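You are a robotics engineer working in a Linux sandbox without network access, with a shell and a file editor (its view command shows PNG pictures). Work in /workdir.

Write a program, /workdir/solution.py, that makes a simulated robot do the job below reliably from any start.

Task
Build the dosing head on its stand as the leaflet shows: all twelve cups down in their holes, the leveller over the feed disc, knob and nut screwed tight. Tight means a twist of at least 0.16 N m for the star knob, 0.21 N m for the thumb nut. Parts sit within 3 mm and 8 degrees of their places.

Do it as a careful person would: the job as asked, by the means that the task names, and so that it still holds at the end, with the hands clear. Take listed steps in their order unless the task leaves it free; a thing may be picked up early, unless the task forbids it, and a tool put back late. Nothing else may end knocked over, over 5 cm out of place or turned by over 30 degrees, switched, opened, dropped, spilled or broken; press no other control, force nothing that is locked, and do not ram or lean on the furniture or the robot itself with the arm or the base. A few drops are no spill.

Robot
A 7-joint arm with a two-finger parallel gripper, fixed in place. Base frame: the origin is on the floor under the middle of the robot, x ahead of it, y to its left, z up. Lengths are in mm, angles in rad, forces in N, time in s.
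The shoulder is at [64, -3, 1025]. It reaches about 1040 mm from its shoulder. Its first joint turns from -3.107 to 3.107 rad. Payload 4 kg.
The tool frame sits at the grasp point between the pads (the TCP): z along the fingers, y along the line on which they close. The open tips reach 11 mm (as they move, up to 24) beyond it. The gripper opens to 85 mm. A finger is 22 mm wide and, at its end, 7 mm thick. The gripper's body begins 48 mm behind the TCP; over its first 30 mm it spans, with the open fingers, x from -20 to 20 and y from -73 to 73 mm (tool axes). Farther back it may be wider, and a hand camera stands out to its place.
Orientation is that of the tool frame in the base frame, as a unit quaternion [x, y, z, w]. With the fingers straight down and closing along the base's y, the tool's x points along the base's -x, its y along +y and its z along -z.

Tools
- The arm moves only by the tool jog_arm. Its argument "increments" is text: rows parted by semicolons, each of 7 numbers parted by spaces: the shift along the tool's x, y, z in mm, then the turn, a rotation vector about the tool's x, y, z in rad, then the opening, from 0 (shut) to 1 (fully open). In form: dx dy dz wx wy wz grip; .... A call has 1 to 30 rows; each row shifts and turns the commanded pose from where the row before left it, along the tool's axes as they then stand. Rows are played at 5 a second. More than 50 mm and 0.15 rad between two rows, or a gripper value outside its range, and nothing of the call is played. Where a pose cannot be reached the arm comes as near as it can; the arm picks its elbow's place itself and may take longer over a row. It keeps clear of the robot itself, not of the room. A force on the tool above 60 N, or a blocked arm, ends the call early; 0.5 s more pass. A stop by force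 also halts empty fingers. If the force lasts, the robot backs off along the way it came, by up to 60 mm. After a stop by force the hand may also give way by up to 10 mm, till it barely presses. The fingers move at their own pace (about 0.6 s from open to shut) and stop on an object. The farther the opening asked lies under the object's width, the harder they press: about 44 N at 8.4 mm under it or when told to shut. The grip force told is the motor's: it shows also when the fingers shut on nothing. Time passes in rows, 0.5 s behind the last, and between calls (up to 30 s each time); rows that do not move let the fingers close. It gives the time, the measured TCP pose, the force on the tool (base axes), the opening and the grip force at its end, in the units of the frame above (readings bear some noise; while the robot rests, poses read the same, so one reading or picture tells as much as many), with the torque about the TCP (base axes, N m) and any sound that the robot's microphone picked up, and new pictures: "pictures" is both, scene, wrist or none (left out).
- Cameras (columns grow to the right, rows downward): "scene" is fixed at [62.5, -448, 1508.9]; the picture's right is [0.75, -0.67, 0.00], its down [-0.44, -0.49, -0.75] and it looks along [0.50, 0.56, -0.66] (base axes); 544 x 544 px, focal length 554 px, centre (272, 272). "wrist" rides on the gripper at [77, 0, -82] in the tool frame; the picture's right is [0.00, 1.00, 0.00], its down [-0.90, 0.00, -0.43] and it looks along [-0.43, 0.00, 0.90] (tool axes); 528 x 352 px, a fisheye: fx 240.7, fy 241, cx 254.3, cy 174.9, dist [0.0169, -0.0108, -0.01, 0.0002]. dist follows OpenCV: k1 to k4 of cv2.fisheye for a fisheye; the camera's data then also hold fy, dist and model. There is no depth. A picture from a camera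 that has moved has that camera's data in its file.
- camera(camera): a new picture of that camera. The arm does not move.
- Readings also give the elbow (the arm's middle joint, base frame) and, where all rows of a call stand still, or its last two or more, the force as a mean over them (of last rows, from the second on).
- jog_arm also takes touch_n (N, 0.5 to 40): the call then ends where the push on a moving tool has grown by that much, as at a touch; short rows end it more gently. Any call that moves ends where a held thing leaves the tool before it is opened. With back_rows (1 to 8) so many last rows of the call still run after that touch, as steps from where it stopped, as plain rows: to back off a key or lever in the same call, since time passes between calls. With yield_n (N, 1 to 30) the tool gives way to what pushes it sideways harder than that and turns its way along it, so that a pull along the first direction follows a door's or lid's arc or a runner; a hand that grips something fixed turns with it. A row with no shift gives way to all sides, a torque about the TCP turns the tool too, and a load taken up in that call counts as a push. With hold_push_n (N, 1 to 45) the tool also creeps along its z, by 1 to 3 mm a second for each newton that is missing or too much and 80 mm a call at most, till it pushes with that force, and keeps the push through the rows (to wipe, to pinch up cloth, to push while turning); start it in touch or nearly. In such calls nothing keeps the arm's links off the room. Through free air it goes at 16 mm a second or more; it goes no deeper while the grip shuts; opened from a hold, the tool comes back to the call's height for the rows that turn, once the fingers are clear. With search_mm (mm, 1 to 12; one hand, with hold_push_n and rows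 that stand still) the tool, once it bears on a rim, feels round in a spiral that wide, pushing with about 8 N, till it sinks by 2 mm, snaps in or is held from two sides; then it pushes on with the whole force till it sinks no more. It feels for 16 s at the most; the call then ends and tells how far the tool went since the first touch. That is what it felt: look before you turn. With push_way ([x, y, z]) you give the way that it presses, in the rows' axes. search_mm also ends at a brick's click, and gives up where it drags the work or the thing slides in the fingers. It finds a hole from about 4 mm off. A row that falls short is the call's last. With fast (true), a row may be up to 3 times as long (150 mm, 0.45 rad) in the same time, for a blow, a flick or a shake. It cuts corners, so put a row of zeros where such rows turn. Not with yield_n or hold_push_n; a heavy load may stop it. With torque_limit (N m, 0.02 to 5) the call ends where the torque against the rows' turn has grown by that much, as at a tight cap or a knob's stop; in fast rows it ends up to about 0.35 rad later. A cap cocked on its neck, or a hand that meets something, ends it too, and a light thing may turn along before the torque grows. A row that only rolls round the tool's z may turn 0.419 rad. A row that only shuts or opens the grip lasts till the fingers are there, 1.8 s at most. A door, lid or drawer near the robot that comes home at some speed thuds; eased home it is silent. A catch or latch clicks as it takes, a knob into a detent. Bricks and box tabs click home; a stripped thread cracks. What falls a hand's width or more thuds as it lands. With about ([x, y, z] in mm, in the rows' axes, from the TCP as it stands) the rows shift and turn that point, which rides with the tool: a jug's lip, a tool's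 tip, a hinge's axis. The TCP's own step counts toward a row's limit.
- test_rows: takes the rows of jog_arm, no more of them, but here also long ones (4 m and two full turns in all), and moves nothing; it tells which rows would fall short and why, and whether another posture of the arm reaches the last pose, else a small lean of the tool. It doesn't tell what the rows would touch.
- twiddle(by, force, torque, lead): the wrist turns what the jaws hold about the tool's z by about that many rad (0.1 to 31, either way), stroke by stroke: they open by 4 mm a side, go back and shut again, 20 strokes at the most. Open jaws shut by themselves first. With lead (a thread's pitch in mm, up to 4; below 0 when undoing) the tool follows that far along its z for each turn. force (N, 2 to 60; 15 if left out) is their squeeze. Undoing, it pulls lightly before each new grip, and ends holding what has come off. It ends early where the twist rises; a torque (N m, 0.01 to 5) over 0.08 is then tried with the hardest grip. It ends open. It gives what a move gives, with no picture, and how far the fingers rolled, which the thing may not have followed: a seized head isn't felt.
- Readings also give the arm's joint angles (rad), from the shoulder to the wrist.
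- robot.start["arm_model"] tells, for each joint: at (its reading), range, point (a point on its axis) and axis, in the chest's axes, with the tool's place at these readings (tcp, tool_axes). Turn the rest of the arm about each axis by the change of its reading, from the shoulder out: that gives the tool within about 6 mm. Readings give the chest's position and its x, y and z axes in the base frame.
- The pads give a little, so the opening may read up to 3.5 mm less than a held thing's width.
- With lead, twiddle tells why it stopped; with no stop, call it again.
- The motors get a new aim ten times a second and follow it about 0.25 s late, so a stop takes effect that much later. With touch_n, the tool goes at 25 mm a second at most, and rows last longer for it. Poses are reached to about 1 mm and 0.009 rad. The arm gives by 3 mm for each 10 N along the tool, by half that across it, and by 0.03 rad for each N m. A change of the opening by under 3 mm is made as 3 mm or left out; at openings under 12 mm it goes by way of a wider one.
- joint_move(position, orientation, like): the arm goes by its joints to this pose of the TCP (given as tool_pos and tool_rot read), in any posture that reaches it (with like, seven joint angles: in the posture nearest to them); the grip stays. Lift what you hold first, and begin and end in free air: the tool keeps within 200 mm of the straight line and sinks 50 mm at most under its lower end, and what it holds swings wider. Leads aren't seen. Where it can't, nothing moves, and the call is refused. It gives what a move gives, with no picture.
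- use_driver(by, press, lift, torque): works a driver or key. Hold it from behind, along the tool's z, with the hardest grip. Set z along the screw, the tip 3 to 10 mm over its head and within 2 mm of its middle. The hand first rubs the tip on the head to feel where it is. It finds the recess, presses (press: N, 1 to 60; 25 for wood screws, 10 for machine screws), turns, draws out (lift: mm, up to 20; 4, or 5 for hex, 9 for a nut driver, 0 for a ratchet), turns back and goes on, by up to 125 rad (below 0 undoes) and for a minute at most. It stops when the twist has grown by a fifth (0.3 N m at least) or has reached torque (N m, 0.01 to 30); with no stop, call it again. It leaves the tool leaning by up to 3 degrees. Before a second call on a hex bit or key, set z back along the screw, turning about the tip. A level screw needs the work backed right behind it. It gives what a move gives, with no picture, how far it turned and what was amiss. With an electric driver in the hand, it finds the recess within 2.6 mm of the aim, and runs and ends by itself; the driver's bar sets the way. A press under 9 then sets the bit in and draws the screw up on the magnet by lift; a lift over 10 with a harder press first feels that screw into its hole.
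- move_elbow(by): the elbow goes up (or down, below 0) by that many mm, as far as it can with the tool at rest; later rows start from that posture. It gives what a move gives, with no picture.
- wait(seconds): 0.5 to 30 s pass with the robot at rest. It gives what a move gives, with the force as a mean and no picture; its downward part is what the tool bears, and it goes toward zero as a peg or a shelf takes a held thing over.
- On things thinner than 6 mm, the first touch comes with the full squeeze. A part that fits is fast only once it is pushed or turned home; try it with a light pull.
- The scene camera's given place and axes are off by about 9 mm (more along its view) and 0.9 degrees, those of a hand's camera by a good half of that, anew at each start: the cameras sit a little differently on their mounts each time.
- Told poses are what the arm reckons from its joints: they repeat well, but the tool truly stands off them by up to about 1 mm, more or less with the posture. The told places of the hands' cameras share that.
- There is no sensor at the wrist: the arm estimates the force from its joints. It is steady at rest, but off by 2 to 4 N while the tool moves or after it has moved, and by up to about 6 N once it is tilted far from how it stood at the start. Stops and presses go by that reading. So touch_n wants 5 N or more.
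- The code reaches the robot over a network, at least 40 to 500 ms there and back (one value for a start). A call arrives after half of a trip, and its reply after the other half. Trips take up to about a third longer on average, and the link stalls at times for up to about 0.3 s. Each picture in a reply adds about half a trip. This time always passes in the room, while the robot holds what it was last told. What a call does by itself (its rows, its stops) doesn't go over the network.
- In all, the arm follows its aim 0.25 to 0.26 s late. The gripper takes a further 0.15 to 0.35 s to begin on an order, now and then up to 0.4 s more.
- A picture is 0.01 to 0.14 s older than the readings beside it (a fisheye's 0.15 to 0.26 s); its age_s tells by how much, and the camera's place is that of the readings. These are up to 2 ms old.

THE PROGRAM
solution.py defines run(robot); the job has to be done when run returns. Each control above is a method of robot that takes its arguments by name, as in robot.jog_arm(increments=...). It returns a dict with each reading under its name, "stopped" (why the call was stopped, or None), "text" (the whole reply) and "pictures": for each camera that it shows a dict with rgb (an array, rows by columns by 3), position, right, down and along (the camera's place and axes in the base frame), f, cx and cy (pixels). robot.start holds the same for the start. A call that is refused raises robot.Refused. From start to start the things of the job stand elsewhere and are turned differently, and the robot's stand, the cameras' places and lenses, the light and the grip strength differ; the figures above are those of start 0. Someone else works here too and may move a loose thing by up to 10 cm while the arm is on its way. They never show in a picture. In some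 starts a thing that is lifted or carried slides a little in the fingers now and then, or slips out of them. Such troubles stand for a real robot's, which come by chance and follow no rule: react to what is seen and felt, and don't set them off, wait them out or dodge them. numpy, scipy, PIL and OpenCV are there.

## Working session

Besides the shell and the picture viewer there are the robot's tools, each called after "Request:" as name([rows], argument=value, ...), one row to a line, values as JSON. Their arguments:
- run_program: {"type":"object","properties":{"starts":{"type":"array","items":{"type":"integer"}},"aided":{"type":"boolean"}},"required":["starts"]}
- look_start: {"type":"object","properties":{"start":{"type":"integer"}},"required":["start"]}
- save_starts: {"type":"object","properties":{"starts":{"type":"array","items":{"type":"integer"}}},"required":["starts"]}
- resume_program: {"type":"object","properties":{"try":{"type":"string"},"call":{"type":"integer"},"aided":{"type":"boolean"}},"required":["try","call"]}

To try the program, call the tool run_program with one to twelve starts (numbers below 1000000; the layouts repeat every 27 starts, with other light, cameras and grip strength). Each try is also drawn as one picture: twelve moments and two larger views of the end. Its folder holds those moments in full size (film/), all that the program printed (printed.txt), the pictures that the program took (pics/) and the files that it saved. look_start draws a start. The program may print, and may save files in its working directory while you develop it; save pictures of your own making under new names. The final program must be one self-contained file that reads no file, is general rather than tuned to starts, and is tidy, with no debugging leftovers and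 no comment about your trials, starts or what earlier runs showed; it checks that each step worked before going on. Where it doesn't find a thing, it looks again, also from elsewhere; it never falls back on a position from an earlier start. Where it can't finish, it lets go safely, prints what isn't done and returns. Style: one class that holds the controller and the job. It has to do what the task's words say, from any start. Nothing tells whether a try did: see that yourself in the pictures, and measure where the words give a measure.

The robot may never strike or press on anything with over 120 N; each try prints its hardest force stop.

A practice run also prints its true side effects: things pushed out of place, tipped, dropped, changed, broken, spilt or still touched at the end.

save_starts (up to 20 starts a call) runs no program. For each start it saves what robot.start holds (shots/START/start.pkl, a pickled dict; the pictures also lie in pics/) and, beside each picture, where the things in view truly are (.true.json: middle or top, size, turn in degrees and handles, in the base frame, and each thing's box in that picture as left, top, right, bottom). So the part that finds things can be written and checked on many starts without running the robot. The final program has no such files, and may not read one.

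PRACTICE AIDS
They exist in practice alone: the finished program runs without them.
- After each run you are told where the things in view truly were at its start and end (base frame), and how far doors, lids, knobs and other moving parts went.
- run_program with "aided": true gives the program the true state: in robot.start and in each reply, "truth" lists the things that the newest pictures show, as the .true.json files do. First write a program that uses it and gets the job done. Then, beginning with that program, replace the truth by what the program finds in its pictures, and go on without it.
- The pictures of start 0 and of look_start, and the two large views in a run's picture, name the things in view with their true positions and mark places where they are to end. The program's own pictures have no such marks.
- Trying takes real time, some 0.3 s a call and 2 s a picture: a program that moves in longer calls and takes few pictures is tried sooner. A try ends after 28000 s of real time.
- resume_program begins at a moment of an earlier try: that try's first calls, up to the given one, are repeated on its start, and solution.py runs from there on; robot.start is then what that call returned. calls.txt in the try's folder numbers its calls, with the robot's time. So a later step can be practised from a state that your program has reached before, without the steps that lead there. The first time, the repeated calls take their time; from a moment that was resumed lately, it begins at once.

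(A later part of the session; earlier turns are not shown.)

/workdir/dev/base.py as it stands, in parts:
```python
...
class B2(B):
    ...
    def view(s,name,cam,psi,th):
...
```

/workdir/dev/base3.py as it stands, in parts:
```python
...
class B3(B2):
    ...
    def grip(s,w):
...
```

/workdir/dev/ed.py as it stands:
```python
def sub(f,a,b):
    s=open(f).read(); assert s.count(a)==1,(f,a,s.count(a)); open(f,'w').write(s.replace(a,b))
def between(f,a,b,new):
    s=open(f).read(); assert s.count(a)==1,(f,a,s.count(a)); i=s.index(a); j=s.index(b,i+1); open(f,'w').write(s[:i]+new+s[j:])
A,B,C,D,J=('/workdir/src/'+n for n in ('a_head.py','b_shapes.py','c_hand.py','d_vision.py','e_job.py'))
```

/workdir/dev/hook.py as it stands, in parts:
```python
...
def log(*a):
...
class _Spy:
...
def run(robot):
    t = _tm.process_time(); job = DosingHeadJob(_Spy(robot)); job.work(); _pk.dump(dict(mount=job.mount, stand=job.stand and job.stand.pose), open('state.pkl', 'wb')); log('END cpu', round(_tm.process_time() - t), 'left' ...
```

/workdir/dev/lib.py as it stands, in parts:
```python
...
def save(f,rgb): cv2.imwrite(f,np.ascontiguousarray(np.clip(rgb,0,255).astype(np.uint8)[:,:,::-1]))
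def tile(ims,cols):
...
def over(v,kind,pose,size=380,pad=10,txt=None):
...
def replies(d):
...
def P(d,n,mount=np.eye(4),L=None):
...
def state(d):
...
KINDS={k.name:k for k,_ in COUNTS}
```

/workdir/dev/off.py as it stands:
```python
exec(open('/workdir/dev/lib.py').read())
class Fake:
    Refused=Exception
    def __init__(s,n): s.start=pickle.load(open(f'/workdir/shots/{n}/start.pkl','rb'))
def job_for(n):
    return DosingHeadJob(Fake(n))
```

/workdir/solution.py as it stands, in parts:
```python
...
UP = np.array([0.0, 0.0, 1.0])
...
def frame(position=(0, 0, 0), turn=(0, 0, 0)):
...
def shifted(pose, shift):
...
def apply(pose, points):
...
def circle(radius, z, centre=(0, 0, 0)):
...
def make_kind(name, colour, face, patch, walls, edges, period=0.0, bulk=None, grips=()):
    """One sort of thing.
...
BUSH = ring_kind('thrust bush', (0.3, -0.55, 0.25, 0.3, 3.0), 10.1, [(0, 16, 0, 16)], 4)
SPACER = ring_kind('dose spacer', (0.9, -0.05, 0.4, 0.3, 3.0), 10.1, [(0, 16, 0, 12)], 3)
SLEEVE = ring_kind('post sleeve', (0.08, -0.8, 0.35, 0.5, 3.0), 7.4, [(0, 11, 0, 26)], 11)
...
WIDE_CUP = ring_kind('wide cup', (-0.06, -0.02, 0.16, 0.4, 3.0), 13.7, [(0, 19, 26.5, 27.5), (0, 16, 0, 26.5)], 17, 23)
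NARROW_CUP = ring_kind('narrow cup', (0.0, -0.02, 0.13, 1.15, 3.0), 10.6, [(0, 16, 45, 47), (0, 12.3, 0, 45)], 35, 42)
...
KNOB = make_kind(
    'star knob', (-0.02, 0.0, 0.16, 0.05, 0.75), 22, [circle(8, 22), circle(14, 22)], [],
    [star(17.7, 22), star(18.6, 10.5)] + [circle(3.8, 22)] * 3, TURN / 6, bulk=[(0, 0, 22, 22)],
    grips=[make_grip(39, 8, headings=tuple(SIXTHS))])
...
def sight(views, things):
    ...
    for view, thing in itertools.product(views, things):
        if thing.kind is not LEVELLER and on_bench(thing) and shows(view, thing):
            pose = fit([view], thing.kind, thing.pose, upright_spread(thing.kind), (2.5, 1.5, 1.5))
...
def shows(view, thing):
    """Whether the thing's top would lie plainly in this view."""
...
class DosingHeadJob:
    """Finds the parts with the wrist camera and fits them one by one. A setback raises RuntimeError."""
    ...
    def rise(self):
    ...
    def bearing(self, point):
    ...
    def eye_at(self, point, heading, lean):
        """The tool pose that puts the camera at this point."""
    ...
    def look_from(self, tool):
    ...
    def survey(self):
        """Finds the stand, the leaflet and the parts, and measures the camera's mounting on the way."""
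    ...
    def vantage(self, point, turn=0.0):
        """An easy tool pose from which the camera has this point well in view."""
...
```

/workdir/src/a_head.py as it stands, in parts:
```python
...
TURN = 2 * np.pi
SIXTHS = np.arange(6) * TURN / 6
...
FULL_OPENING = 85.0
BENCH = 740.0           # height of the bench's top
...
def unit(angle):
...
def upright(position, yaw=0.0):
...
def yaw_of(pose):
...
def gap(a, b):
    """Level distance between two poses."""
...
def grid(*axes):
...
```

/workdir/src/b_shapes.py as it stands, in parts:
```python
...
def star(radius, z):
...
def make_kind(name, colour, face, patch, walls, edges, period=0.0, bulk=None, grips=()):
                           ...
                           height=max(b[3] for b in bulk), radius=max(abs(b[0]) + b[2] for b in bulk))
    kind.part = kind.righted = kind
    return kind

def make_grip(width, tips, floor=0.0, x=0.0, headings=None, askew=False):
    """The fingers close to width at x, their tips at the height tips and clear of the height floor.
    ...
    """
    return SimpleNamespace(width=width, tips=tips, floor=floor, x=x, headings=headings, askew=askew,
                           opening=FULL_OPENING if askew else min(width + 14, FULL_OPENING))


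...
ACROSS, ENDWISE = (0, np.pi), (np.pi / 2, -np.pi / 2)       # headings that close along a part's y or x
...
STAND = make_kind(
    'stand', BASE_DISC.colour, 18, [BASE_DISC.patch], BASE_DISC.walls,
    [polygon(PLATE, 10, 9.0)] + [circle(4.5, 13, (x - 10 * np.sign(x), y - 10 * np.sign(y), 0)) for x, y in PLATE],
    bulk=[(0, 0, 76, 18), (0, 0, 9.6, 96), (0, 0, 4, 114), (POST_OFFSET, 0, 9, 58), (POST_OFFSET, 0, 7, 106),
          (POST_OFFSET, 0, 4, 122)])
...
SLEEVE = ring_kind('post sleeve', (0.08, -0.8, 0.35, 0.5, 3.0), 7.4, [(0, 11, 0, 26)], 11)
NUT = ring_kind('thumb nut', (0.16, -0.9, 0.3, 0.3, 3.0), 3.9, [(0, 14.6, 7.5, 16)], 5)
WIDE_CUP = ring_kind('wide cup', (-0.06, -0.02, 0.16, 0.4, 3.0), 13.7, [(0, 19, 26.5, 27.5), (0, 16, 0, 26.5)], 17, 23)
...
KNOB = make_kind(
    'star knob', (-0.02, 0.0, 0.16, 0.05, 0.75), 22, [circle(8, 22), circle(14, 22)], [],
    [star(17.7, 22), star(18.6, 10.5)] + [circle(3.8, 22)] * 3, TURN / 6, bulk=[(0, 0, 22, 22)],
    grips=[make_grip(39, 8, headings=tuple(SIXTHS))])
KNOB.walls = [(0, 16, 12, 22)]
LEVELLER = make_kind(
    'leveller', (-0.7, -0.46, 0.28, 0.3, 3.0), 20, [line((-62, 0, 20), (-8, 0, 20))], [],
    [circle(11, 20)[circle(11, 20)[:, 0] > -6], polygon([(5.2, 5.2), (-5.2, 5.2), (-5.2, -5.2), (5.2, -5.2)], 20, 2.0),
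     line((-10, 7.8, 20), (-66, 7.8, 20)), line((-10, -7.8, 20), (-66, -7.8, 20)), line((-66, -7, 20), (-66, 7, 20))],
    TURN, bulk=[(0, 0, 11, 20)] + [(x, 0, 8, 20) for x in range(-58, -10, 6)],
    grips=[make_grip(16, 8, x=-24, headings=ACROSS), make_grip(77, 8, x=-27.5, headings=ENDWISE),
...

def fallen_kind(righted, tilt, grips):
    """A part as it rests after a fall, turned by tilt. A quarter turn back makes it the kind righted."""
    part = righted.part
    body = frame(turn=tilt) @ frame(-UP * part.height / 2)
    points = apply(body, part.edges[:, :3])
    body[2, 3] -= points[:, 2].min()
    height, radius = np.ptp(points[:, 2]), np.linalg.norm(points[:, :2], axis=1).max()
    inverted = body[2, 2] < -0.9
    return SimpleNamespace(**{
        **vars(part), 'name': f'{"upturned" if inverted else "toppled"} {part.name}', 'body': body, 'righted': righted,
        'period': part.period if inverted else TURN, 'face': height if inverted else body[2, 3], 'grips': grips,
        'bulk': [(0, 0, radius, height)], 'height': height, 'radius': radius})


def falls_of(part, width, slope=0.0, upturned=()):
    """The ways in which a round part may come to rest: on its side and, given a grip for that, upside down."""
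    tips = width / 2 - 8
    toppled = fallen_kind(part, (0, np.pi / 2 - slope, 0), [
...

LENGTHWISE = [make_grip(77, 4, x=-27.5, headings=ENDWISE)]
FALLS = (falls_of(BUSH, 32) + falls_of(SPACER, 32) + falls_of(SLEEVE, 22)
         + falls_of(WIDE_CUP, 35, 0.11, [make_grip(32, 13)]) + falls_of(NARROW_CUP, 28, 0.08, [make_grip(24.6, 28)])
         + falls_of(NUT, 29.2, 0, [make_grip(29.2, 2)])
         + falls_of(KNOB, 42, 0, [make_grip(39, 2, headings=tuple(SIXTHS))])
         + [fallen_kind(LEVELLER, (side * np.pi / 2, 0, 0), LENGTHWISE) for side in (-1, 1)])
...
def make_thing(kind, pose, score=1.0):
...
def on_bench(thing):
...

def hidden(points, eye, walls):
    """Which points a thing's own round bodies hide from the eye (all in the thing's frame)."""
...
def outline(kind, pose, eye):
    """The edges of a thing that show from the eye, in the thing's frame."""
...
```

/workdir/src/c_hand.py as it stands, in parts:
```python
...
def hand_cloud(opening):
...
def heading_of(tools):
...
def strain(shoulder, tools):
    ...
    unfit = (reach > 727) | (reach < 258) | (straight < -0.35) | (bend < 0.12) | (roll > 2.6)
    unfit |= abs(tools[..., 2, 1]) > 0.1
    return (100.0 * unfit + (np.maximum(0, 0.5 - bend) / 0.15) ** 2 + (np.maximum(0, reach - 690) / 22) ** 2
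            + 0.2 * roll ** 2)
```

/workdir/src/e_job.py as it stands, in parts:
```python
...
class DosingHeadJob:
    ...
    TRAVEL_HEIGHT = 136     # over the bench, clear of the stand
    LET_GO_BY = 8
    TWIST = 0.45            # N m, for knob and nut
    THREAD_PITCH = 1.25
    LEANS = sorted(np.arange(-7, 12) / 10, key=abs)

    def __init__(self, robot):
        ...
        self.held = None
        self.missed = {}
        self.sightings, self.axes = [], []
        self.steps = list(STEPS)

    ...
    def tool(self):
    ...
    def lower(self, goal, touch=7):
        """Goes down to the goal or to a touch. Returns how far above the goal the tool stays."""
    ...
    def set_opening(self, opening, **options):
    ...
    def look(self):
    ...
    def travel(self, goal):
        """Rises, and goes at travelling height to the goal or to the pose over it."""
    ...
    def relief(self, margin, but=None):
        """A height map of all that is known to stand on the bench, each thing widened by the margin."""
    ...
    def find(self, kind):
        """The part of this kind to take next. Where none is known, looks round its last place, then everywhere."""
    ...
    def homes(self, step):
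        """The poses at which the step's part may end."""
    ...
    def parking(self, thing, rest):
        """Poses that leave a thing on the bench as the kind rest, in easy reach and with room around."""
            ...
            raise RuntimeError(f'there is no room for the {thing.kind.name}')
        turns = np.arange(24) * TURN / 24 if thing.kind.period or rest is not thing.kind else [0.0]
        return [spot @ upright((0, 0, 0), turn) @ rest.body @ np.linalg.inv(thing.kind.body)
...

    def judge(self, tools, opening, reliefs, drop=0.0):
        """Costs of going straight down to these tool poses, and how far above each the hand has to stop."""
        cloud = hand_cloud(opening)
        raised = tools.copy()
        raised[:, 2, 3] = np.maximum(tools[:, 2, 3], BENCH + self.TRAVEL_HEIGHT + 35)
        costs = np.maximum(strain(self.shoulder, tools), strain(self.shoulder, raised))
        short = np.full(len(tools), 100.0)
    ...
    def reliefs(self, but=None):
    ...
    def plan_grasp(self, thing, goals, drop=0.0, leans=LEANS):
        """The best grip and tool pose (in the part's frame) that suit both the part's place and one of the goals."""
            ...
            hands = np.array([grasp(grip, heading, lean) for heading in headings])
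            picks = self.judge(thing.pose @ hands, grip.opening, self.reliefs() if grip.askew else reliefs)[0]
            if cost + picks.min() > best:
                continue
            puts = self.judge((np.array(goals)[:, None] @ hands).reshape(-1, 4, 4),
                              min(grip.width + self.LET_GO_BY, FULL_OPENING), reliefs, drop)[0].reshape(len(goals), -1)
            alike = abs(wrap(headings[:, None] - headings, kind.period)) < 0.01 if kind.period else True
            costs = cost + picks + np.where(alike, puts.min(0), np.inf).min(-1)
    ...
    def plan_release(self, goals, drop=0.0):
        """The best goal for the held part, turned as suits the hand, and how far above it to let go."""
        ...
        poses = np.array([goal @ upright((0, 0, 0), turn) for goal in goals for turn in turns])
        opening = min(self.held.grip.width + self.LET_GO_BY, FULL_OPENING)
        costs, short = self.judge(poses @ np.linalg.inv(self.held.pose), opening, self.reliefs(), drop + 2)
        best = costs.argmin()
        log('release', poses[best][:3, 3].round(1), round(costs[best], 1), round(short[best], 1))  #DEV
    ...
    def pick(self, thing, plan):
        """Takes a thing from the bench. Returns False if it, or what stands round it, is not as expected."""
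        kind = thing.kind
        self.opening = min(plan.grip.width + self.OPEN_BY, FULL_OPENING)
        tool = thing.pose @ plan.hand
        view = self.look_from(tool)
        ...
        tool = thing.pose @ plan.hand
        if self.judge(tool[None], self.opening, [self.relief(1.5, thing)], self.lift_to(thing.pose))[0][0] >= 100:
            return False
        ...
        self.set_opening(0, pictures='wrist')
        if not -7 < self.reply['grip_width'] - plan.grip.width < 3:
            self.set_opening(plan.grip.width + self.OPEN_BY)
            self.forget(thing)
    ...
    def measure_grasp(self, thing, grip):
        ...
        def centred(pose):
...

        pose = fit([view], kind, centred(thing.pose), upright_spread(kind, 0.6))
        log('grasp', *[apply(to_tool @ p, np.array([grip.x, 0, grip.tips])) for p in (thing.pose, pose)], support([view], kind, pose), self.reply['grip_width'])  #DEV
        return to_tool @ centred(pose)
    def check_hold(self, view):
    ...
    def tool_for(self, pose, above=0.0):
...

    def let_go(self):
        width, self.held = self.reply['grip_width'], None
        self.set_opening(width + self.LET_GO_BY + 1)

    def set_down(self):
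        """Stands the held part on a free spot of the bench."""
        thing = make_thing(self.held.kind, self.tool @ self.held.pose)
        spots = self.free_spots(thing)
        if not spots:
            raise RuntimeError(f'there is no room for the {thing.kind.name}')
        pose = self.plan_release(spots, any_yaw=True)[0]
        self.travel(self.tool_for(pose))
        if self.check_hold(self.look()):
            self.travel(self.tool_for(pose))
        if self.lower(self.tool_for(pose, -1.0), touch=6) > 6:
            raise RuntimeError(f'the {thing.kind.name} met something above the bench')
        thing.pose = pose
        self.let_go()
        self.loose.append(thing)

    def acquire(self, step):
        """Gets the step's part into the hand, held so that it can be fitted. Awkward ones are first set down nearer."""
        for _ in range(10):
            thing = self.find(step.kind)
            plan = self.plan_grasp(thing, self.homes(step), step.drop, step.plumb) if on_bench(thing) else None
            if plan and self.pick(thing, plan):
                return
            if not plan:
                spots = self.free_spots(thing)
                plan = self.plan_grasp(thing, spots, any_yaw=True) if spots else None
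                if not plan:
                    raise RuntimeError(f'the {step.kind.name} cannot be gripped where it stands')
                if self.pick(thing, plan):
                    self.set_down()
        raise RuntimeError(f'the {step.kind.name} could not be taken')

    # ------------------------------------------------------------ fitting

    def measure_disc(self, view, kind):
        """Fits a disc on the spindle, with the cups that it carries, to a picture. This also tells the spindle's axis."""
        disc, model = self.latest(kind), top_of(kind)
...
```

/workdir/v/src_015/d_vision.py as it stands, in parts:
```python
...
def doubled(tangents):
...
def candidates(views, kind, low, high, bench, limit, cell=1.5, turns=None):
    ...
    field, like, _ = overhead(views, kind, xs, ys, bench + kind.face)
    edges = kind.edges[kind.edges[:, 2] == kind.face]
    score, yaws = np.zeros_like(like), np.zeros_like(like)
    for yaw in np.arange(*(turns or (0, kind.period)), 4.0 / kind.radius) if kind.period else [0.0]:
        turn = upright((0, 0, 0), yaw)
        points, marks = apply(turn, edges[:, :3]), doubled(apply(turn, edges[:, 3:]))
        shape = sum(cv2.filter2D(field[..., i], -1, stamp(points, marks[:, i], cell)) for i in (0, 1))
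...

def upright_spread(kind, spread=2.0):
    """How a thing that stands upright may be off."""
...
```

```bash
cd /workdir && python3 - <<'E'
exec(open('dev/ed.py').read())
sub(J,'''    def judge(self, tools, opening, reliefs, drop=0.0):
        """Costs of going straight down to these tool poses, and how far above each the hand has to stop."""
        cloud = hand_cloud(opening)
        raised = tools.copy()
        raised[:, 2, 3] = np.maximum(tools[:, 2, 3], BENCH + self.TRAVEL_HEIGHT + 35)
''','''    def judge(self, poses, hands, opening, reliefs, drop=0.0):
        """For each pose of a part and each hand on it: the cost of going straight down, and how far short to stop."""
        cloud, poses = hand_cloud(opening), np.array(poses)[:, None]
        lifted = poses.copy()
        lifted[..., 2, 3] = BENCH + self.TRAVEL_HEIGHT
        tools, raised = (poses @ hands).reshape(-1, 4, 4), (lifted @ hands).reshape(-1, 4, 4)
''')
sub(J,"self.judge(thing.pose @ hands, grip.opening,","self.judge([thing.pose], hands, grip.opening,")
sub(J,"""            puts = self.judge((np.array(goals)[:, None] @ hands).reshape(-1, 4, 4),
                              min(grip.width + self.LET_GO_BY, FULL_OPENING), reliefs, drop)[0].reshape(len(goals), -1)
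""","""            puts = self.judge(goals, hands, grip.release, reliefs, drop)[0].reshape(len(goals), -1)
""")
sub(J,"""        opening = min(self.held.grip.width + self.LET_GO_BY, FULL_OPENING)
        costs, short = self.judge(poses @ np.linalg.inv(self.held.pose), opening, self.reliefs(), drop + 2)
""","""        costs, short = self.judge(poses, np.linalg.inv(self.held.pose), self.held.grip.release, self.reliefs(), drop + 2)
""")
sub(J,"    LET_GO_BY = 8\n","")
sub(B,"    return SimpleNamespace(width=width, tips=tips, floor=floor, x=x, headings=headings, askew=askew,\n                           opening=FULL_OPENING if askew else min(width + 14, FULL_OPENING))",
 "    return SimpleNamespace(width=width, tips=tips, floor=floor, x=x, headings=headings, askew=askew,\n                           opening=FULL_OPENING if askew else min(width + 14, FULL_OPENING),\n                           release=min(width + 8, FULL_OPENING))")
sub(J,"        self.opening = min(plan.grip.width + self.OPEN_BY, FULL_OPENING)\n","        self.opening = plan.grip.opening\n")
sub(J,"self.judge(tool[None], self.opening, [self.relief(1.5, thing)], self.lift_to(thing.pose))","self.judge([thing.pose], plan.hand, self.opening, [self.relief(1.5, thing)])")
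sub(J,"""        if not -7 < self.reply['grip_width'] - plan.grip.width < 3:
            self.set_opening(plan.grip.width + self.OPEN_BY)""","""        if abs(self.reply['grip_width'] - plan.grip.width) > 4.8:
            self.set_opening(plan.grip.opening)""")
sub(J,"""        pose = fit([view], kind, centred(thing.pose), upright_spread(kind, 0.6))
""","""        pose = centred(thing.pose)
        if grip.askew:
            pose = best_of([view], kind, [pose @ upright(x * unit(yaw_of(view.tool) - yaw_of(pose)), turn)
                                          for x, turn in grid(range(-6, 7, 2), np.arange(-1.6, 1.6, 0.03))])
        pose = fit([view], kind, pose, upright_spread(kind, 0.6))
""")
between(J,"    def let_go(","    # ------------------------------------------------------------ fitting",'''    def let_go(self):
        width, self.held = self.reply['grip_width'], None
        self.set_opening(width + 9)

    def set_down(self, rest=None):
        """Puts the held part on a free spot of the bench: as it was taken, or tipped into the kind rest."""
        kind = self.held.kind
        thing = make_thing(kind, self.tool @ self.held.pose)
        thing.pose, above = self.plan_release(self.parking(thing, rest or kind), self.SET_DOWN_DROP)
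        self.travel(self.tool_for(thing.pose))
        if self.check_hold(self.look()):
            self.travel(self.tool_for(thing.pose))
        if self.lower(self.tool_for(thing.pose, above - 1), touch=6) > 7:
            raise RuntimeError(f'the {kind.name} met something above the bench')
        self.let_go()
        if kind is kind.part and not rest:
            self.loose.append(thing)
        else:
            self.lost.append((kind.part, thing.pose[:3, 3]))

    def shift(self, thing, rest=None):
        """Takes a thing and sets it down in easy reach. Returns False if there is no way to hold it for that."""
        plan = self.plan_grasp(thing, self.parking(thing, rest or thing.kind), self.SET_DOWN_DROP)
        if plan and self.pick(thing, plan):
            self.set_down(rest)
        return bool(plan)

    def acquire(self, step):
        """Gets the step's part into the hand, held so that it can be fitted.

        A fallen part is first stood up, an awkward one is set down nearer, and a crowded one is given room.
        """
        for _ in range(14):
            thing = self.find(step.kind)
            if thing.kind is not step.kind:
                if self.shift(thing, thing.kind.righted):
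                    continue
            elif on_bench(thing):
                plan = self.plan_grasp(thing, self.homes(step), step.drop, [0.0] if step.plumb else self.LEANS)
                if plan and self.pick(thing, plan):
                    return
                if plan:
                    continue
            near = sorted(self.loose, key=lambda other: gap(other.pose, thing.pose) - other.kind.radius * (other is not thing) / 2)
            if not any(self.shift(other) for other in near if gap(other.pose, thing.pose) - other.kind.radius < 90):
                raise RuntimeError(f'the {thing.kind.name} cannot be gripped where it is')
        raise RuntimeError(f'the {step.kind.name} could not be taken')

''')
sub(J,"    THREAD_PITCH = 1.25\n","    THREAD_PITCH = 1.25\n    SET_DOWN_DROP = 3.0     # how far over the bench a part may be let go\n")
sub(J,"        self.missed = {}\n","        self.missed = {}\n        self.lost = []\n")
E
cat > /tmp/t24.py <<'E'
exec(open('/workdir/dev/off.py').read())
j=job_for(24)
j.stand=make_thing(STAND,upright((604.8,335.4,740),np.radians(-45)))
j.leaflet=upright((718.4,454.3,740),np.radians(40.4))
t=make_thing(LEVELLER,upright((943.7,225.8,740),np.radians(-76)))
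j.loose=[t,make_thing(NUT,upright((868,96,740)))]
j.work_area=cv2.convexHull(np.array([(166,598),(373,664),(943,225),(862,3),(704,-46),(378,263)],np.float32))
t0=time.time(); p=j.plan_grasp(t,j.parking(t,LEVELLER),3); print(time.time()-t0, p and np.degrees(heading_of(t.pose@p.hand)))
for k in FALLS:
    for yaw in (0,1,2,3,4,5) if k.period==TURN else (0,):
        t=make_thing(k,upright((560,100,740),yaw)); j.loose=[t]
        t0=time.time(); p=j.plan_grasp(t,j.parking(t,k.righted),3); 
    print('   ',k.name,k.height.round(1),k.face.round(1),k.radius.round(1),round(time.time()-t0,1))
E
python3 /tmp/t24.py | awk '/^plan/{n=split($0,a," "); s=s" | "a[n-3]" "a[n-2]; next} {print $0, s; s=""}'
```

```text
3.3087387084960938 28.999999999999996  | 24.3 (0.72,
    toppled thrust bush 31.9 16.0 17.9 0.3  | 7.6 (-0.39, | 7.7 (-0.39, | 4.4 (0.72, | thrust bush | 10.3 (-0.39, | 4.6 (0.72,
    toppled dose spacer 31.9 16.0 17.1 0.3  | 8.4 (-0.39, | 8.5 (-0.39, | 4.6 (0.78, | dose spacer | 11.1 (-0.39, | 4.8 (0.78,
    toppled post sleeve 22.0 11.0 17.0 0.3  | 7.1 (-0.3, | 4.8 (0.64, | 4.1 (0.64, | post sleeve | 8.7 (-0.3, | 4.4 (0.64,
    toppled wide cup 37.8 15.9 23.4 0.3  | 6.9 (-0.2, | 4.6 (0.56, | 3.9 (0.56, | wide cup | 8.0 (-0.2, | 4.1 (0.56,
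    upturned wide cup 27.5 27.5 19.0 0.5  | 4.4 (0.78,
    toppled narrow cup 31.9 12.3 28.4 0.1  | 1.3 (0.0, | 1.4 (0.0, | 1.9 (0.0, | narrow cup | 2.5 (0.0, | 1.7 (0.0,
    upturned narrow cup 47.0 47.0 16.0 0.6  | 4.4 (0.78,
    toppled thumb nut 29.2 14.6 16.6 0.3  | 7.7 (-0.39, | 7.7 (-0.39, | 4.4 (0.72, | thumb nut | 10.3 (-0.39, | 4.6 (0.72,
    upturned thumb nut 16.0 16.0 14.6 0.5  | 4.2 (0.72,
    toppled star knob 42.6 21.3 21.2 0.3  | 7.3 (-0.39, | 5.8 (0.64, | 4.4 (0.72, | star knob | 9.7 (-0.39, | 4.6 (0.72,
    upturned star knob 11.5 11.5 21.3 0.3  | 4.1 (0.64,
    toppled leveller 22.0 11.0 66.8 0.2  | 5.3 (0.89, | 9.7 (0.89, | toppled leveller | 4.9 (0.89, | 8.9 (-0.64, | toppled leveller
    toppled leveller 22.0 11.0 66.8 0.2  | 5.0 (0.89, | 8.9 (-0.64, | toppled leveller | 6.2 (0.72, | 4.8 (0.89, | toppled leveller
    upturned leveller 0.0 0.0 66.2 0.2  | 4.8 (0.84, | 8.5 (-0.64, | 8.6 (-0.48, | 5.8 (0.72, | 4.6 (0.84, | upturned leveller
```

```bash
cd /workdir && python3 - <<'E'
exec(open('dev/ed.py').read())
between(B,"def fallen_kind(","def falls_of(",'''def fallen_kind(righted, tilt, grips):
    """A part as it rests after a fall, turned by tilt. A quarter turn back makes it the kind righted."""
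    part = righted.part
    body = frame(turn=tilt) @ frame(-UP * part.height / 2)
    inverted = body[2, 2] < -0.9
    heights = apply(body, part.edges[:, :3])[:, 2]
    middle = part.height / 2 if inverted else -heights.min()
    height = part.height if inverted else np.ptp(heights)
    bulk = [(x, 0, outer if inverted else np.hypot(outer, part.height / 2), height) for x, _, outer, _ in part.bulk]
    return SimpleNamespace(**{
        **vars(part), 'name': f'{"upturned" if inverted else "toppled"} {part.name}', 'righted': righted,
        'body': shifted(body, UP * middle), 'pivot': np.arctan2(tilt[1], tilt[0]), 'grips': grips,
        'period': part.period if inverted else TURN, 'face': height if inverted else middle,
        'bulk': bulk, 'height': height, 'radius': max(abs(b[0]) + b[2] for b in bulk)})


''')
sub(C,"    unfit |= abs(tools[..., 2, 1]) > 0.1\n","    unfit |= (abs(tools[..., 2, 1]) > 0.1) | (fingers[..., 2] > -0.4)\n")
between(J,"        turns = np.arange(24) * TURN / 24 if thing.kind.period or rest","    def judge(",'''        turns = np.arange(24) * TURN / 24 if thing.kind.period else [0.0]
        fallen = thing.kind if thing.kind is not thing.kind.part else rest
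        if fallen is not fallen.part:       # so that it is tipped sideways, which is easy on the wrist
            turns = grid((0, np.pi), np.arange(-0.6, 0.7, 0.3)).sum(1) - fallen.pivot
        return [upright(spot[:3, 3], self.bearing(spot[:3, 3]) + turn) @ rest.body @ np.linalg.inv(thing.kind.body)
                for spot in chosen for turn in turns]

''')
sub(D,"if thing.kind is not LEVELLER and on_bench(thing) and shows(view, thing):","if thing.kind is thing.kind.part is not LEVELLER and on_bench(thing) and shows(view, thing):")
E
python3 /tmp/t24.py | awk '/^plan/{n=split($0,a," "); s=s" | "a[n-3]" "a[n-2]; next} {print $0, s; s=""}'
cat > dev/exp_tip.py <<'E'
def run(robot):
    job = DosingHeadJob(_Spy(robot)); job.survey(); notes=[]
    for part in (NUT, KNOB, LEVELLER, WIDE_CUP, NARROW_CUP, SLEEVE, BUSH, SPACER):
        try:
            rest=[k for k in FALLS if k.part is part][0]
            for _ in range(3):
                thing=job.find(part)
                if part is LEVELLER or gap(thing.pose,frame(job.shoulder))>760 or not job.shift(thing,rest): 
                    job.shift(thing); job.shift(job.find(part),rest)
                if job.lost: break
            _,spot=job.lost.pop(); spot=np.array([*spot[:2],BENCH])
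            job.loose.append(make_thing(make_kind('x',(0,0,1,0,1),30,[circle(5,5)],[(0,45,0,40)],[]),upright(spot)))
            job.opening=FULL_OPENING; p0=job.robot.pics
            for turn in (0,1.6,-1.6): job.look_from(job.vantage(spot,turn))
            b=job.bearing(spot)
            for turn in (0,1.5):
                t=job.eye_at(spot+UP*170+35*unit(b+turn),b+turn,0.1); job.travel(t); job.lower(t); job.look()
            notes.append((part.name,spot,p0+1,job.robot.pics)); log('NOTE',notes[-1])
        except (RuntimeError,IndexError) as e:
            log('SETBACK',part.name,e); print(part.name,e)
            if job.held: job.set_down()
    job.rise()
    _pk.dump(dict(mount=job.mount, stand=job.stand.pose,leaflet=job.leaflet,notes=notes), open('state.pkl', 'wb'))
E
cat src/*.py dev/hook.py dev/exp_tip.py > solution.py; python3 -m py_compile solution.py
```

```text
3.478910446166992 28.999999999999996  | 24.4 (0.72,
    toppled thrust bush 31.9 16.0 17.9 0.2  | 7.8 (-0.48, | 7.9 (-0.48, | 4.4 (0.72, | thrust bush | 12.1 (-0.48, | 4.6 (0.72,
    toppled dose spacer 31.9 16.0 17.1 0.3  | 8.6 (-0.48, | 8.7 (-0.48, | 4.6 (0.78, | dose spacer | 12.9 (-0.48, | 4.8 (0.78,
    toppled post sleeve 22.0 11.0 17.0 0.3  | 7.5 (-0.48, | 4.9 (0.64, | 4.2 (0.64, | post sleeve | 11.9 (-0.48, | 4.4 (0.64,
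    toppled wide cup 37.8 17.4 23.5 0.3  | 7.2 (-0.39, | 4.7 (0.56, | 4.0 (0.56, | wide cup | 8.7 (0.56, | 4.2 (0.56,Traceback (most recent call last):
  File "/tmp/t24.py", line 13, in <module>
    print('   ',k.name,k.height.round(1),k.face.round(1),k.radius.round(1),round(time.time()-t0,1))
                       ^^^^^^^^^^^^^^
AttributeError: 'float' object has no attribute 'round'
```

Request:
run_program(starts=[5], aided=true)

```text
start 5: the program ran to its end; ended at 588 s after 219 calls; force stops 0; side effects: none; picture: runs/017_start5/film.png
truly, at the start (base frame, mm): thrust bush middle [387.0, 231.0, 748.0], turned 121.0 degrees; cup disc middle [584.0, 408.0, 753.0], turned -70.0 degrees; wide cup middle [439.0, 675.0, 754.0], turned 83.0 degrees; wide cup middle [446.0, 476.0, 754.0], turned -41.0 degrees; wide cup middle [564.0, 562.0, 754.0], turned -17.0 degrees; wide cup middle [397.0, 403.0, 754.0], turned 25.0 degrees; wide cup middle [465.0, 582.0, 754.0], turned -175.0 degrees; wide cup middle [440.0, 309.0, 754.0], turned -154.0 degrees; dose spacer middle [375.0, 97.0, 746.0], turned -126.0 degrees; feed disc middle [649.0, -23.0, 752.0], turned -105.0 degrees; narrow cup middle [360.0, -189.0, 763.0], turned 55.0 degrees; narrow cup middle [464.0, 52.0, 763.0], turned 65.0 degrees; narrow cup middle [446.0, -168.0, 763.0], turned -81.0 degrees; narrow cup middle [504.0, 154.0, 763.0], turned 150.0 degrees; narrow cup middle [498.0, -95.0, 763.0], turned -9.0 degrees; narrow cup middle [414.0, -12.0, 763.0], turned 127.0 degrees
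truly, at the end (base frame, mm): thrust bush middle [410.0, 200.0, 755.0], turned 63.0 degrees; cup disc middle [584.0, 408.0, 753.0], turned -70.0 degrees; wide cup middle [446.0, 476.0, 754.0], turned -41.0 degrees; wide cup middle [535.0, 45.0, 757.0], turned -110.0 degrees; wide cup middle [397.0, 403.0, 754.0], turned 25.0 degrees; wide cup middle [465.0, 582.0, 754.0], turned -175.0 degrees; wide cup middle [440.0, 309.0, 754.0], turned -154.0 degrees; dose spacer middle [474.0, 201.0, 746.0], turned -114.0 degrees; feed disc middle [649.0, -23.0, 752.0], turned -105.0 degrees; narrow cup middle [360.0, -189.0, 763.0], turned 55.0 degrees; narrow cup middle [464.0, 52.0, 763.0], turned 65.0 degrees; narrow cup middle [446.0, -168.0, 763.0], turned -81.0 degrees; narrow cup middle [459.0, 370.0, 754.0], turned 57.0 degrees; narrow cup middle [498.0, -95.0, 763.0], turned -9.0 degrees; narrow cup middle [414.0, -12.0, 763.0], turned 127.0 degrees; post sleeve middle [453.0, 133.0, 753.0], turned -109.0 degrees
leveller there is no room for the leveller
post sleeve the post sleeve met something above the bench
dose spacer the dose spacer met something above the bench
```

```bash
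cd /workdir && grep -vE "^(seen|  \[pic)" runs/017_start5/log.txt | cut -c1-210 | grep -vE "^(close|stand|calib|leaflet)" | head -70; python3 - <<'E'
exec(open('dev/lib.py').read())
d='runs/017_start5'; S=state(d); L=replies(d); ims=[]
for name,spot,a,b in S['notes']:
    for n in (a,a+1,b-1,b):
        v=P(d,n,S['mount'],L); p=spot+UP*15; uv=project(v,p[None])[0]; dist=np.linalg.norm(v.camera[:3,3]-p); sc=260/(100*240/dist)
        ims.append(cv2.warpAffine(np.clip(v.image,0,255).astype(np.uint8),np.array([[sc,0,130-uv[0]*sc],[0,sc,130-uv[1]*sc]]),(260,260),flags=cv2.INTER_CUBIC))
save('/tmp/a.png',tile(ims,4))
E
```

```text
       [  0. ,   1. ,   0. , 208. ],
       [  0. ,   0. ,   1. , 740. ],
       [  0. ,   0. ,   0. ,   1. ]]))]
mount 51 [-0.11 -3.09  7.77] [614.76 210.05]
plan thumb nut 4.1 (0.72, 29.2, 5)
grasp [-6.54 -0.03 23.71] [-6.42 -0.1  23.84] [0.86] 30.0
release [ 506.8 -225.3  754.6] 0.1 0.0
hold [0.63] 0.71 [ 0.01 -0.29  0.47] 0.64 [ 0.1  -2.5   1.22] [ 0.12 -0.99]  -1.45 
NOTE ('thumb nut', array([ 506.77, -225.26,  740.  ]), 21, 25)
plan star knob 4.4 (0.64, 39, 8)
grasp [-6.05 -0.16 22.19] [-5.74  0.2  22.45] [0.7] 38.0
release [473.4 220.9 761.3] 0.3 0.0
hold [0.79] 0.83 [ 0.09  0.45 -0.54] 0.88 [ 0.64  4.26 -1.2 ] [0.09 1.  ]  1.48 
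NOTE ('star knob', array([473.36, 220.93, 740.  ]), 30, 34)
SETBACK leveller there is no room for the leveller
plan wide cup 5.2 (0.39, 38, 17)
grasp [-4.49  0.08 22.32] [-4.43  0.65 22.34] [0.68] 37.6
release [ 610.1 -226.2  740. ] 0.1 0.0
hold [0.76] 0.8 [0.01 0.04 1.49] 0.81 [-0.1   0.95 -0.6 ] [-0.02  0.01] true-believed [-0.2 -0.2 -0.5] tilt 0 -1.04 
plan wide cup 6.2 (0.72, 38, 17)
grasp [-5.12 -0.01 23.15] [-5.19 -0.03 23.09] [0.77] 38.0
release [524.2  53.2 755.9] 0.1 0.0
hold [0.54] 0.61 [-0.05  0.05 -0.48] 0.65 [-1.07  2.16  2.07] [ 0.64 -0.77] true-believed [ 0.5 -1.   1.1] tilt 83 -0.88 
NOTE ('wide cup', array([524.18,  53.23, 740.  ]), 43, 47)
plan narrow cup 5.9 (0.72, 32, 35)
forget x [473. 221.]
grasp [-6.58 -0.11 23.03] [-6.46  0.4  23.16] [0.91] 31.5
release [441.9 386.6 752.3] 0.2 0.0
hold [0.65] 0.65 [-0.14  0.06 -0.  ] 0.69 [  4.08  -2.45 -12.72] [ 0.8  -0.46] true-believed [ 0.2 -0.6 -0.6] tilt 85 -0.52 
NOTE ('narrow cup', array([441.91, 386.56, 740.  ]), 52, 56)
plan post sleeve 4.7 (0.84, 22, 11)
forget x [524.  53.]
grasp [-6.67  0.25 23.6 ] [-6.62  0.45 23.68] [0.83] 21.7
release [524.6  52.7 751. ] 0.1 0.0
hold [0.86] 0.89 [ 0.07 -0.12  0.49] 0.89 [ 1.07 -1.45  0.84] [ 0.63 -0.77]  -0.88 
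SETBACK post sleeve the post sleeve met something above the bench
release [452.4 134.5 740. ] 0.7 0.0
hold [0.91] 0.91 [ 0.02  0.01 -0.03] 0.93 [ 0.39 -0.06  2.62] [-0.04  0.03]  -0.71 
plan thrust bush 4.5 (0.78, 32, 4)
forget wide cup [466. 220.]
grasp [-7.61  0.07 24.13] [-7.72  0.17 24.  ] [0.89] 30.4
release [401.7 198.8 756. ] 0.1 0.0
hold [0.75] 0.76 [ 0.03 -0.04 -0.02] 0.8 [ 1.23 -0.9  -0.2 ] [ 0.9  -0.44] true-believed [-0.2  0.2 -0.2] tilt 90 -0.45 
NOTE ('thrust bush', array([401.73, 198.83, 740.  ]), 66, 70)
plan dose spacer 4.6 (0.78, 32, 3)
forget x [402. 199.]
grasp [-8.71 -0.06 24.8 ] [-8.71  0.08 24.81] [0.96] 31.9
release [403.5 197.9 756. ] 0.1 0.0
hold [0.8] 0.8 [-0.04  0.01  0.48] 0.73 [ 0.16 -0.39  0.76] [ 0.89 -0.45] true-believed [ 0.5 -0.2 -0.5] tilt 90 -0.46 
SETBACK dose spacer the dose spacer met something above the bench
release [474.  200.1 740. ] 0.5 0.0
hold [0.96] 0.96 [0.03 0.1  0.65] 0.96 [0.09 0.42 0.89] [ 0.   -0.01] true-believed [-0.4  0.4 -0.4] tilt 0 1.49 
```

View /tmp/a.png

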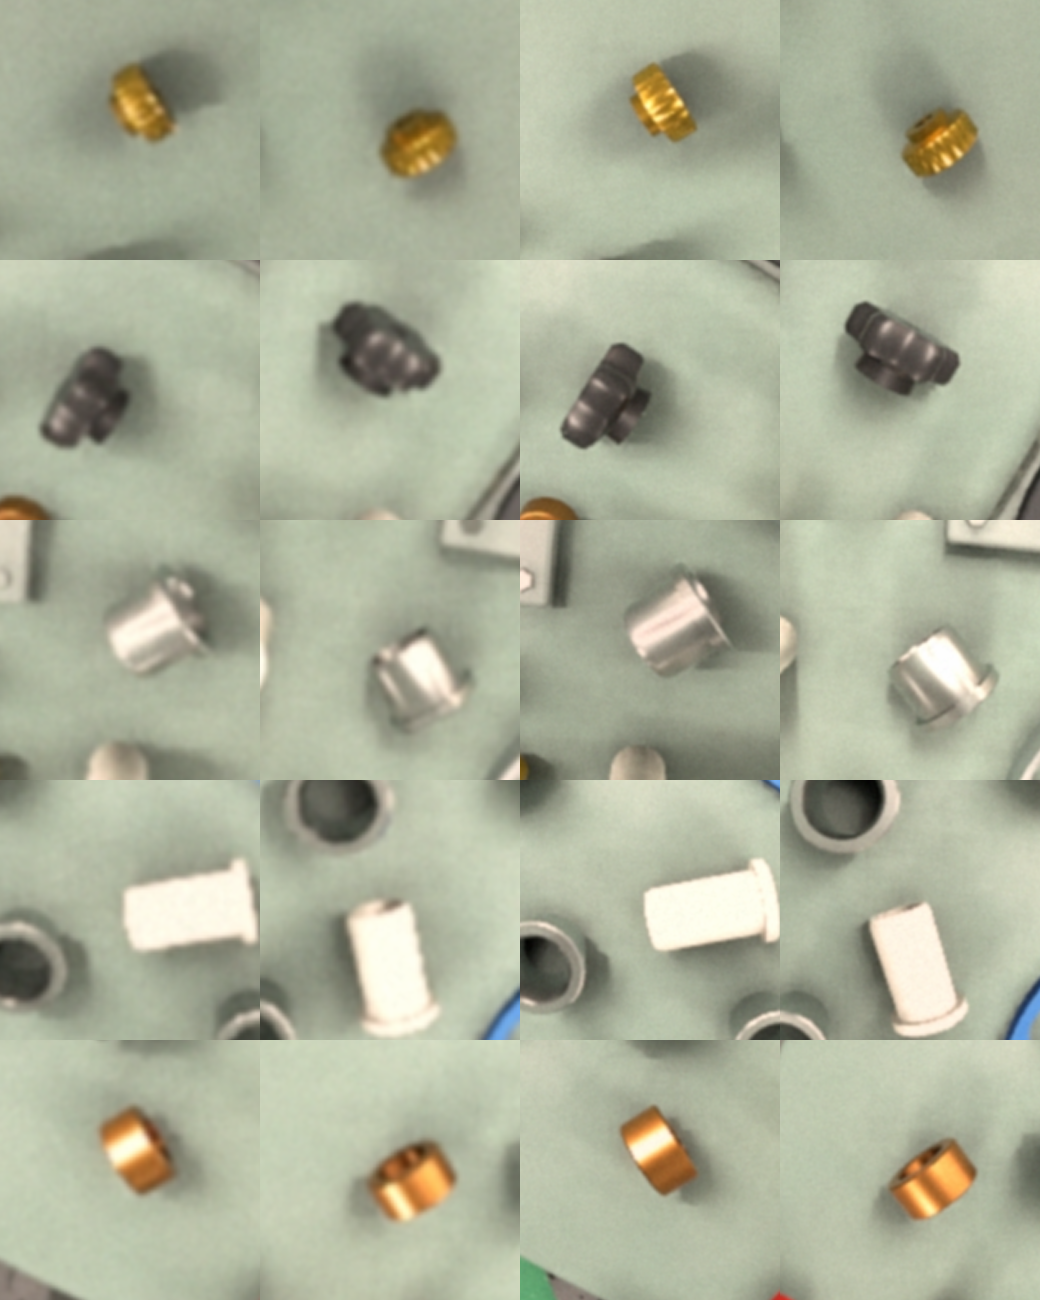

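```bash
cd /workdir
python3 - <<'E'
exec(open('dev/ed.py').read())
sub(B,"[(0, 14.6, 7.5, 16)], 5)","[(0, 14.6, 6, 16), (0, 8.5, 0, 6)], 5)")
sub(B,"[circle(8, 22), circle(14, 22)], [],\n    [star(17.7, 22), star(18.6, 10.5)] + [circle(3.8, 22)] * 3,","[circle(8, 22), circle(14, 22)], [(0, 11, 0, 10)],\n    [star(17.7, 22), star(18.6, 10.5), circle(3.8, 0)] + [circle(3.8, 22)] * 3,")
sub(B,"KNOB.walls = [(0, 16, 12, 22)]","KNOB.walls.append((0, 16, 11, 22))")
sub(B,"    kind.part = kind.righted = kind\n","    kind.part, kind.plan = kind, kind.edges[kind.edges[:, 2] == face]\n")
between(B,"def fallen_kind(","def falls_of(",'''def fallen_kind(righted, tilt, grips, roll=0.0):
    """A part as it rests after a fall, turned by tilt. A quarter turn back makes it the kind righted."""
    part = righted.part
    body = frame(turn=tilt) @ upright(-UP * part.height / 2, roll)
    inverted = body[2, 2] < -0.9
    heights = apply(body, part.edges[:, :3])[:, 2]
    middle = part.height / 2 if inverted else -heights.min()
    height = part.height if inverted else np.ptp(heights)
    bulk = [(x, 0, outer if inverted else np.hypot(outer, part.height / 2), height) for x, _, outer, _ in part.bulk]
    kind = SimpleNamespace(**{
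        **vars(part), 'name': f'{"upturned" if inverted else "toppled"} {part.name}', 'righted': righted,
        'body': shifted(body, UP * middle), 'pivot': np.arctan2(tilt[1], tilt[0]), 'grips': grips,
        'period': part.period if inverted else TURN, 'face': height if inverted else middle,
        'bulk': bulk, 'height': height, 'radius': max(abs(b[0]) + b[2] for b in bulk)})
    plan = outline(kind, np.eye(4), UP * 1e4)
    level = np.linalg.norm(plan[:, 3:5], axis=1, keepdims=True)
    kind.plan = np.hstack([plan[:, :3], plan[:, 3:] / np.maximum(level, 0.5)])[level[:, 0] > 0.5]
    centre = kind.plan[:, :3].mean(0)
    kind.patch = apply(kind.body, part.patch) if inverted else centre + 0.6 * (kind.plan[:, :3] - centre)
    return kind


''')
between(B,"def falls_of(","LENGTHWISE =",'''def falls_of(part, width, slope=0.0, upturned=(), roll=0.0):
    """The ways in which a round part may come to rest: on its side and, given a grip for that, upside down."""
    tips = width / 2 - 8
    grips = [make_grip(width, tips, x=max(part.height / 2 - 3.5, 6), headings=ACROSS),
             make_grip(part.height, tips, headings=ENDWISE)]
    toppled = fallen_kind(part, (0, np.pi / 2 - slope, 0), grips, roll)
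    return [toppled] + [fallen_kind(toppled, (0, np.pi, 0), [grip], roll) for grip in upturned]


''')
sub(B,"falls_of(KNOB, 42, 0, [make_grip(39, 2, headings=tuple(SIXTHS))])","falls_of(KNOB, 42, 0, [make_grip(42, 2, headings=tuple(SIXTHS))], TURN / 12)")
# move helper functions ahead of the fallen kinds
s=open(B).read(); i=s.index("def hidden("); helpers=s[i:].rstrip()+"\n\n\n"; s=s[:i].rstrip()+"\n"
s=s.replace("def fallen_kind(",helpers+"def fallen_kind(",1); open(B,'w').write(s)
sub(D,"    edges = kind.edges[kind.edges[:, 2] == kind.face]\n","")
sub(D,"apply(turn, edges[:, :3]), doubled(apply(turn, edges[:, 3:]))","apply(turn, kind.plan[:, :3]), doubled(apply(turn, kind.plan[:, 3:]))")
sub(D,"def upright_spread(",'''def settle(views, kind, pose):
    """Fits a roughly known thing to the pictures. Its score weighs their edges and its colour."""
    shifts = grid(np.arange(-6, 6.1, 1.5), np.arange(-6, 6.1, 1.5), [0])
    turns = [0.0] if kind.period < TURN else grid((0, np.pi), (-0.24, -0.12, 0, 0.12, 0.24)).sum(1)
    middle = kind.plan[:, :3].mean(0) * (1, 1, 0)
    poses = [pose @ upright(middle, turn) @ frame(-middle) for turn in turns]
    poses = [best_of(views, kind, [shifted(pose, shift) for shift in shifts]) for pose in poses]
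    pose = fit(views, kind, max(poses, key=lambda pose: support(views, kind, pose)[0]), upright_spread(kind))
    patches = [(view, project(view, apply(pose, kind.patch))) for view in views]
    colours = np.concatenate([likeness(view, kind, sample(view.image, pixels))[sample(view.clear, pixels) > 0.5]
                              for view, pixels in patches] + [[0.5]])
    return make_thing(kind, pose, support(views, kind, pose)[0] * (0.4 + 0.6 * colours.mean()))


def upright_spread(''')
E
cat > /tmp/r.py <<'E'
exec(open('/workdir/dev/lib.py').read())
d='runs/017_start5'; S=state(d); L=replies(d); ims=[]
for name,spot,a,b in S['notes']:
    vs=[P(d,n,S['mount'],L) for n in range(a,b+1)]; part=KINDS[name]; t0=time.time(); res=[]
    for kind in [part]+[k for k in FALLS if k.part is part]:
        for s,pose in candidates(vs[:3],kind,spot[:2]-200,spot[:2]+200,BENCH,6,2.0):
            t=settle(vs[:3],kind,pose); res.append((t,s))
    res.sort(key=lambda r:-r[0].score); print(name,round(time.time()-t0,1))
    for t,s in res[:5]: print('    ',t.kind.name,(t.pose[:2,3]-spot[:2]).round(),'stamp %.2f score %.2f sup %.2f'%(s,t.score,support(vs[:3],t.kind,t.pose)[0]))
    t=[t for t,s in res if t.kind.name.startswith('topp') and gap(t.pose,frame(spot))<40]
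    if t: t=t[0]; ims+=[over(v,t.kind,t.pose,260) for v in (vs[0],vs[1],vs[3],vs[4])]
save('/tmp/a.png',tile(ims,4))
E
python3 /tmp/r.py
```

```text
thumb nut 0.8
     toppled thumb nut [ 7. -7.] stamp 0.41 score 0.47 sup 0.54
     thumb nut [  8. -11.] stamp 0.46 score 0.45 sup 0.59
     upturned thumb nut [  7. -10.] stamp 0.38 score 0.31 sup 0.44
     thumb nut [151. 149.] stamp 0.15 score 0.16 sup 0.38
     thumb nut [100. 158.] stamp 0.15 score 0.15 sup 0.37
star knob 1.2
     upturned star knob [-76. 159.] stamp 0.25 score 0.26 sup 0.37
     upturned star knob [-8.  9.] stamp 0.26 score 0.25 sup 0.30
     upturned star knob [-35.  91.] stamp 0.27 score 0.25 sup 0.35
     toppled star knob [100. -63.] stamp 0.40 score 0.24 sup 0.27
     toppled star knob [ 63. -24.] stamp 0.44 score 0.23 sup 0.35
wide cup 1.0
     upturned wide cup [124. -77.] stamp 0.35 score 0.42 sup 0.51
     wide cup [127. -79.] stamp 0.36 score 0.37 sup 0.45
     upturned wide cup [ -30. -156.] stamp 0.48 score 0.35 sup 0.43
     upturned wide cup [-57. 166.] stamp 0.36 score 0.34 sup 0.43
     toppled wide cup [ 67. -66.] stamp 0.48 score 0.32 sup 0.37
narrow cup 1.2
     toppled narrow cup [ 15. -15.] stamp 0.59 score 0.48 sup 0.50
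     narrow cup [ 24. 183.] stamp 0.33 score 0.25 sup 0.35
     upturned narrow cup [ 22. 184.] stamp 0.36 score 0.23 sup 0.47
     toppled narrow cup [46. 46.] stamp 0.36 score 0.20 sup 0.24
     narrow cup [10. 80.] stamp 0.20 score 0.17 sup 0.27
thrust bush 0.7
     thrust bush [9. 1.] stamp 0.38 score 0.40 sup 0.52
     thrust bush [ -27. -102.] stamp 0.26 score 0.39 sup 0.88
     thrust bush [ 53. -71.] stamp 0.32 score 0.34 sup 0.57
     thrust bush [ -7. 181.] stamp 0.19 score 0.28 sup 0.61
     thrust bush [ 39. 114.] stamp 0.23 score 0.27 sup 0.58
```

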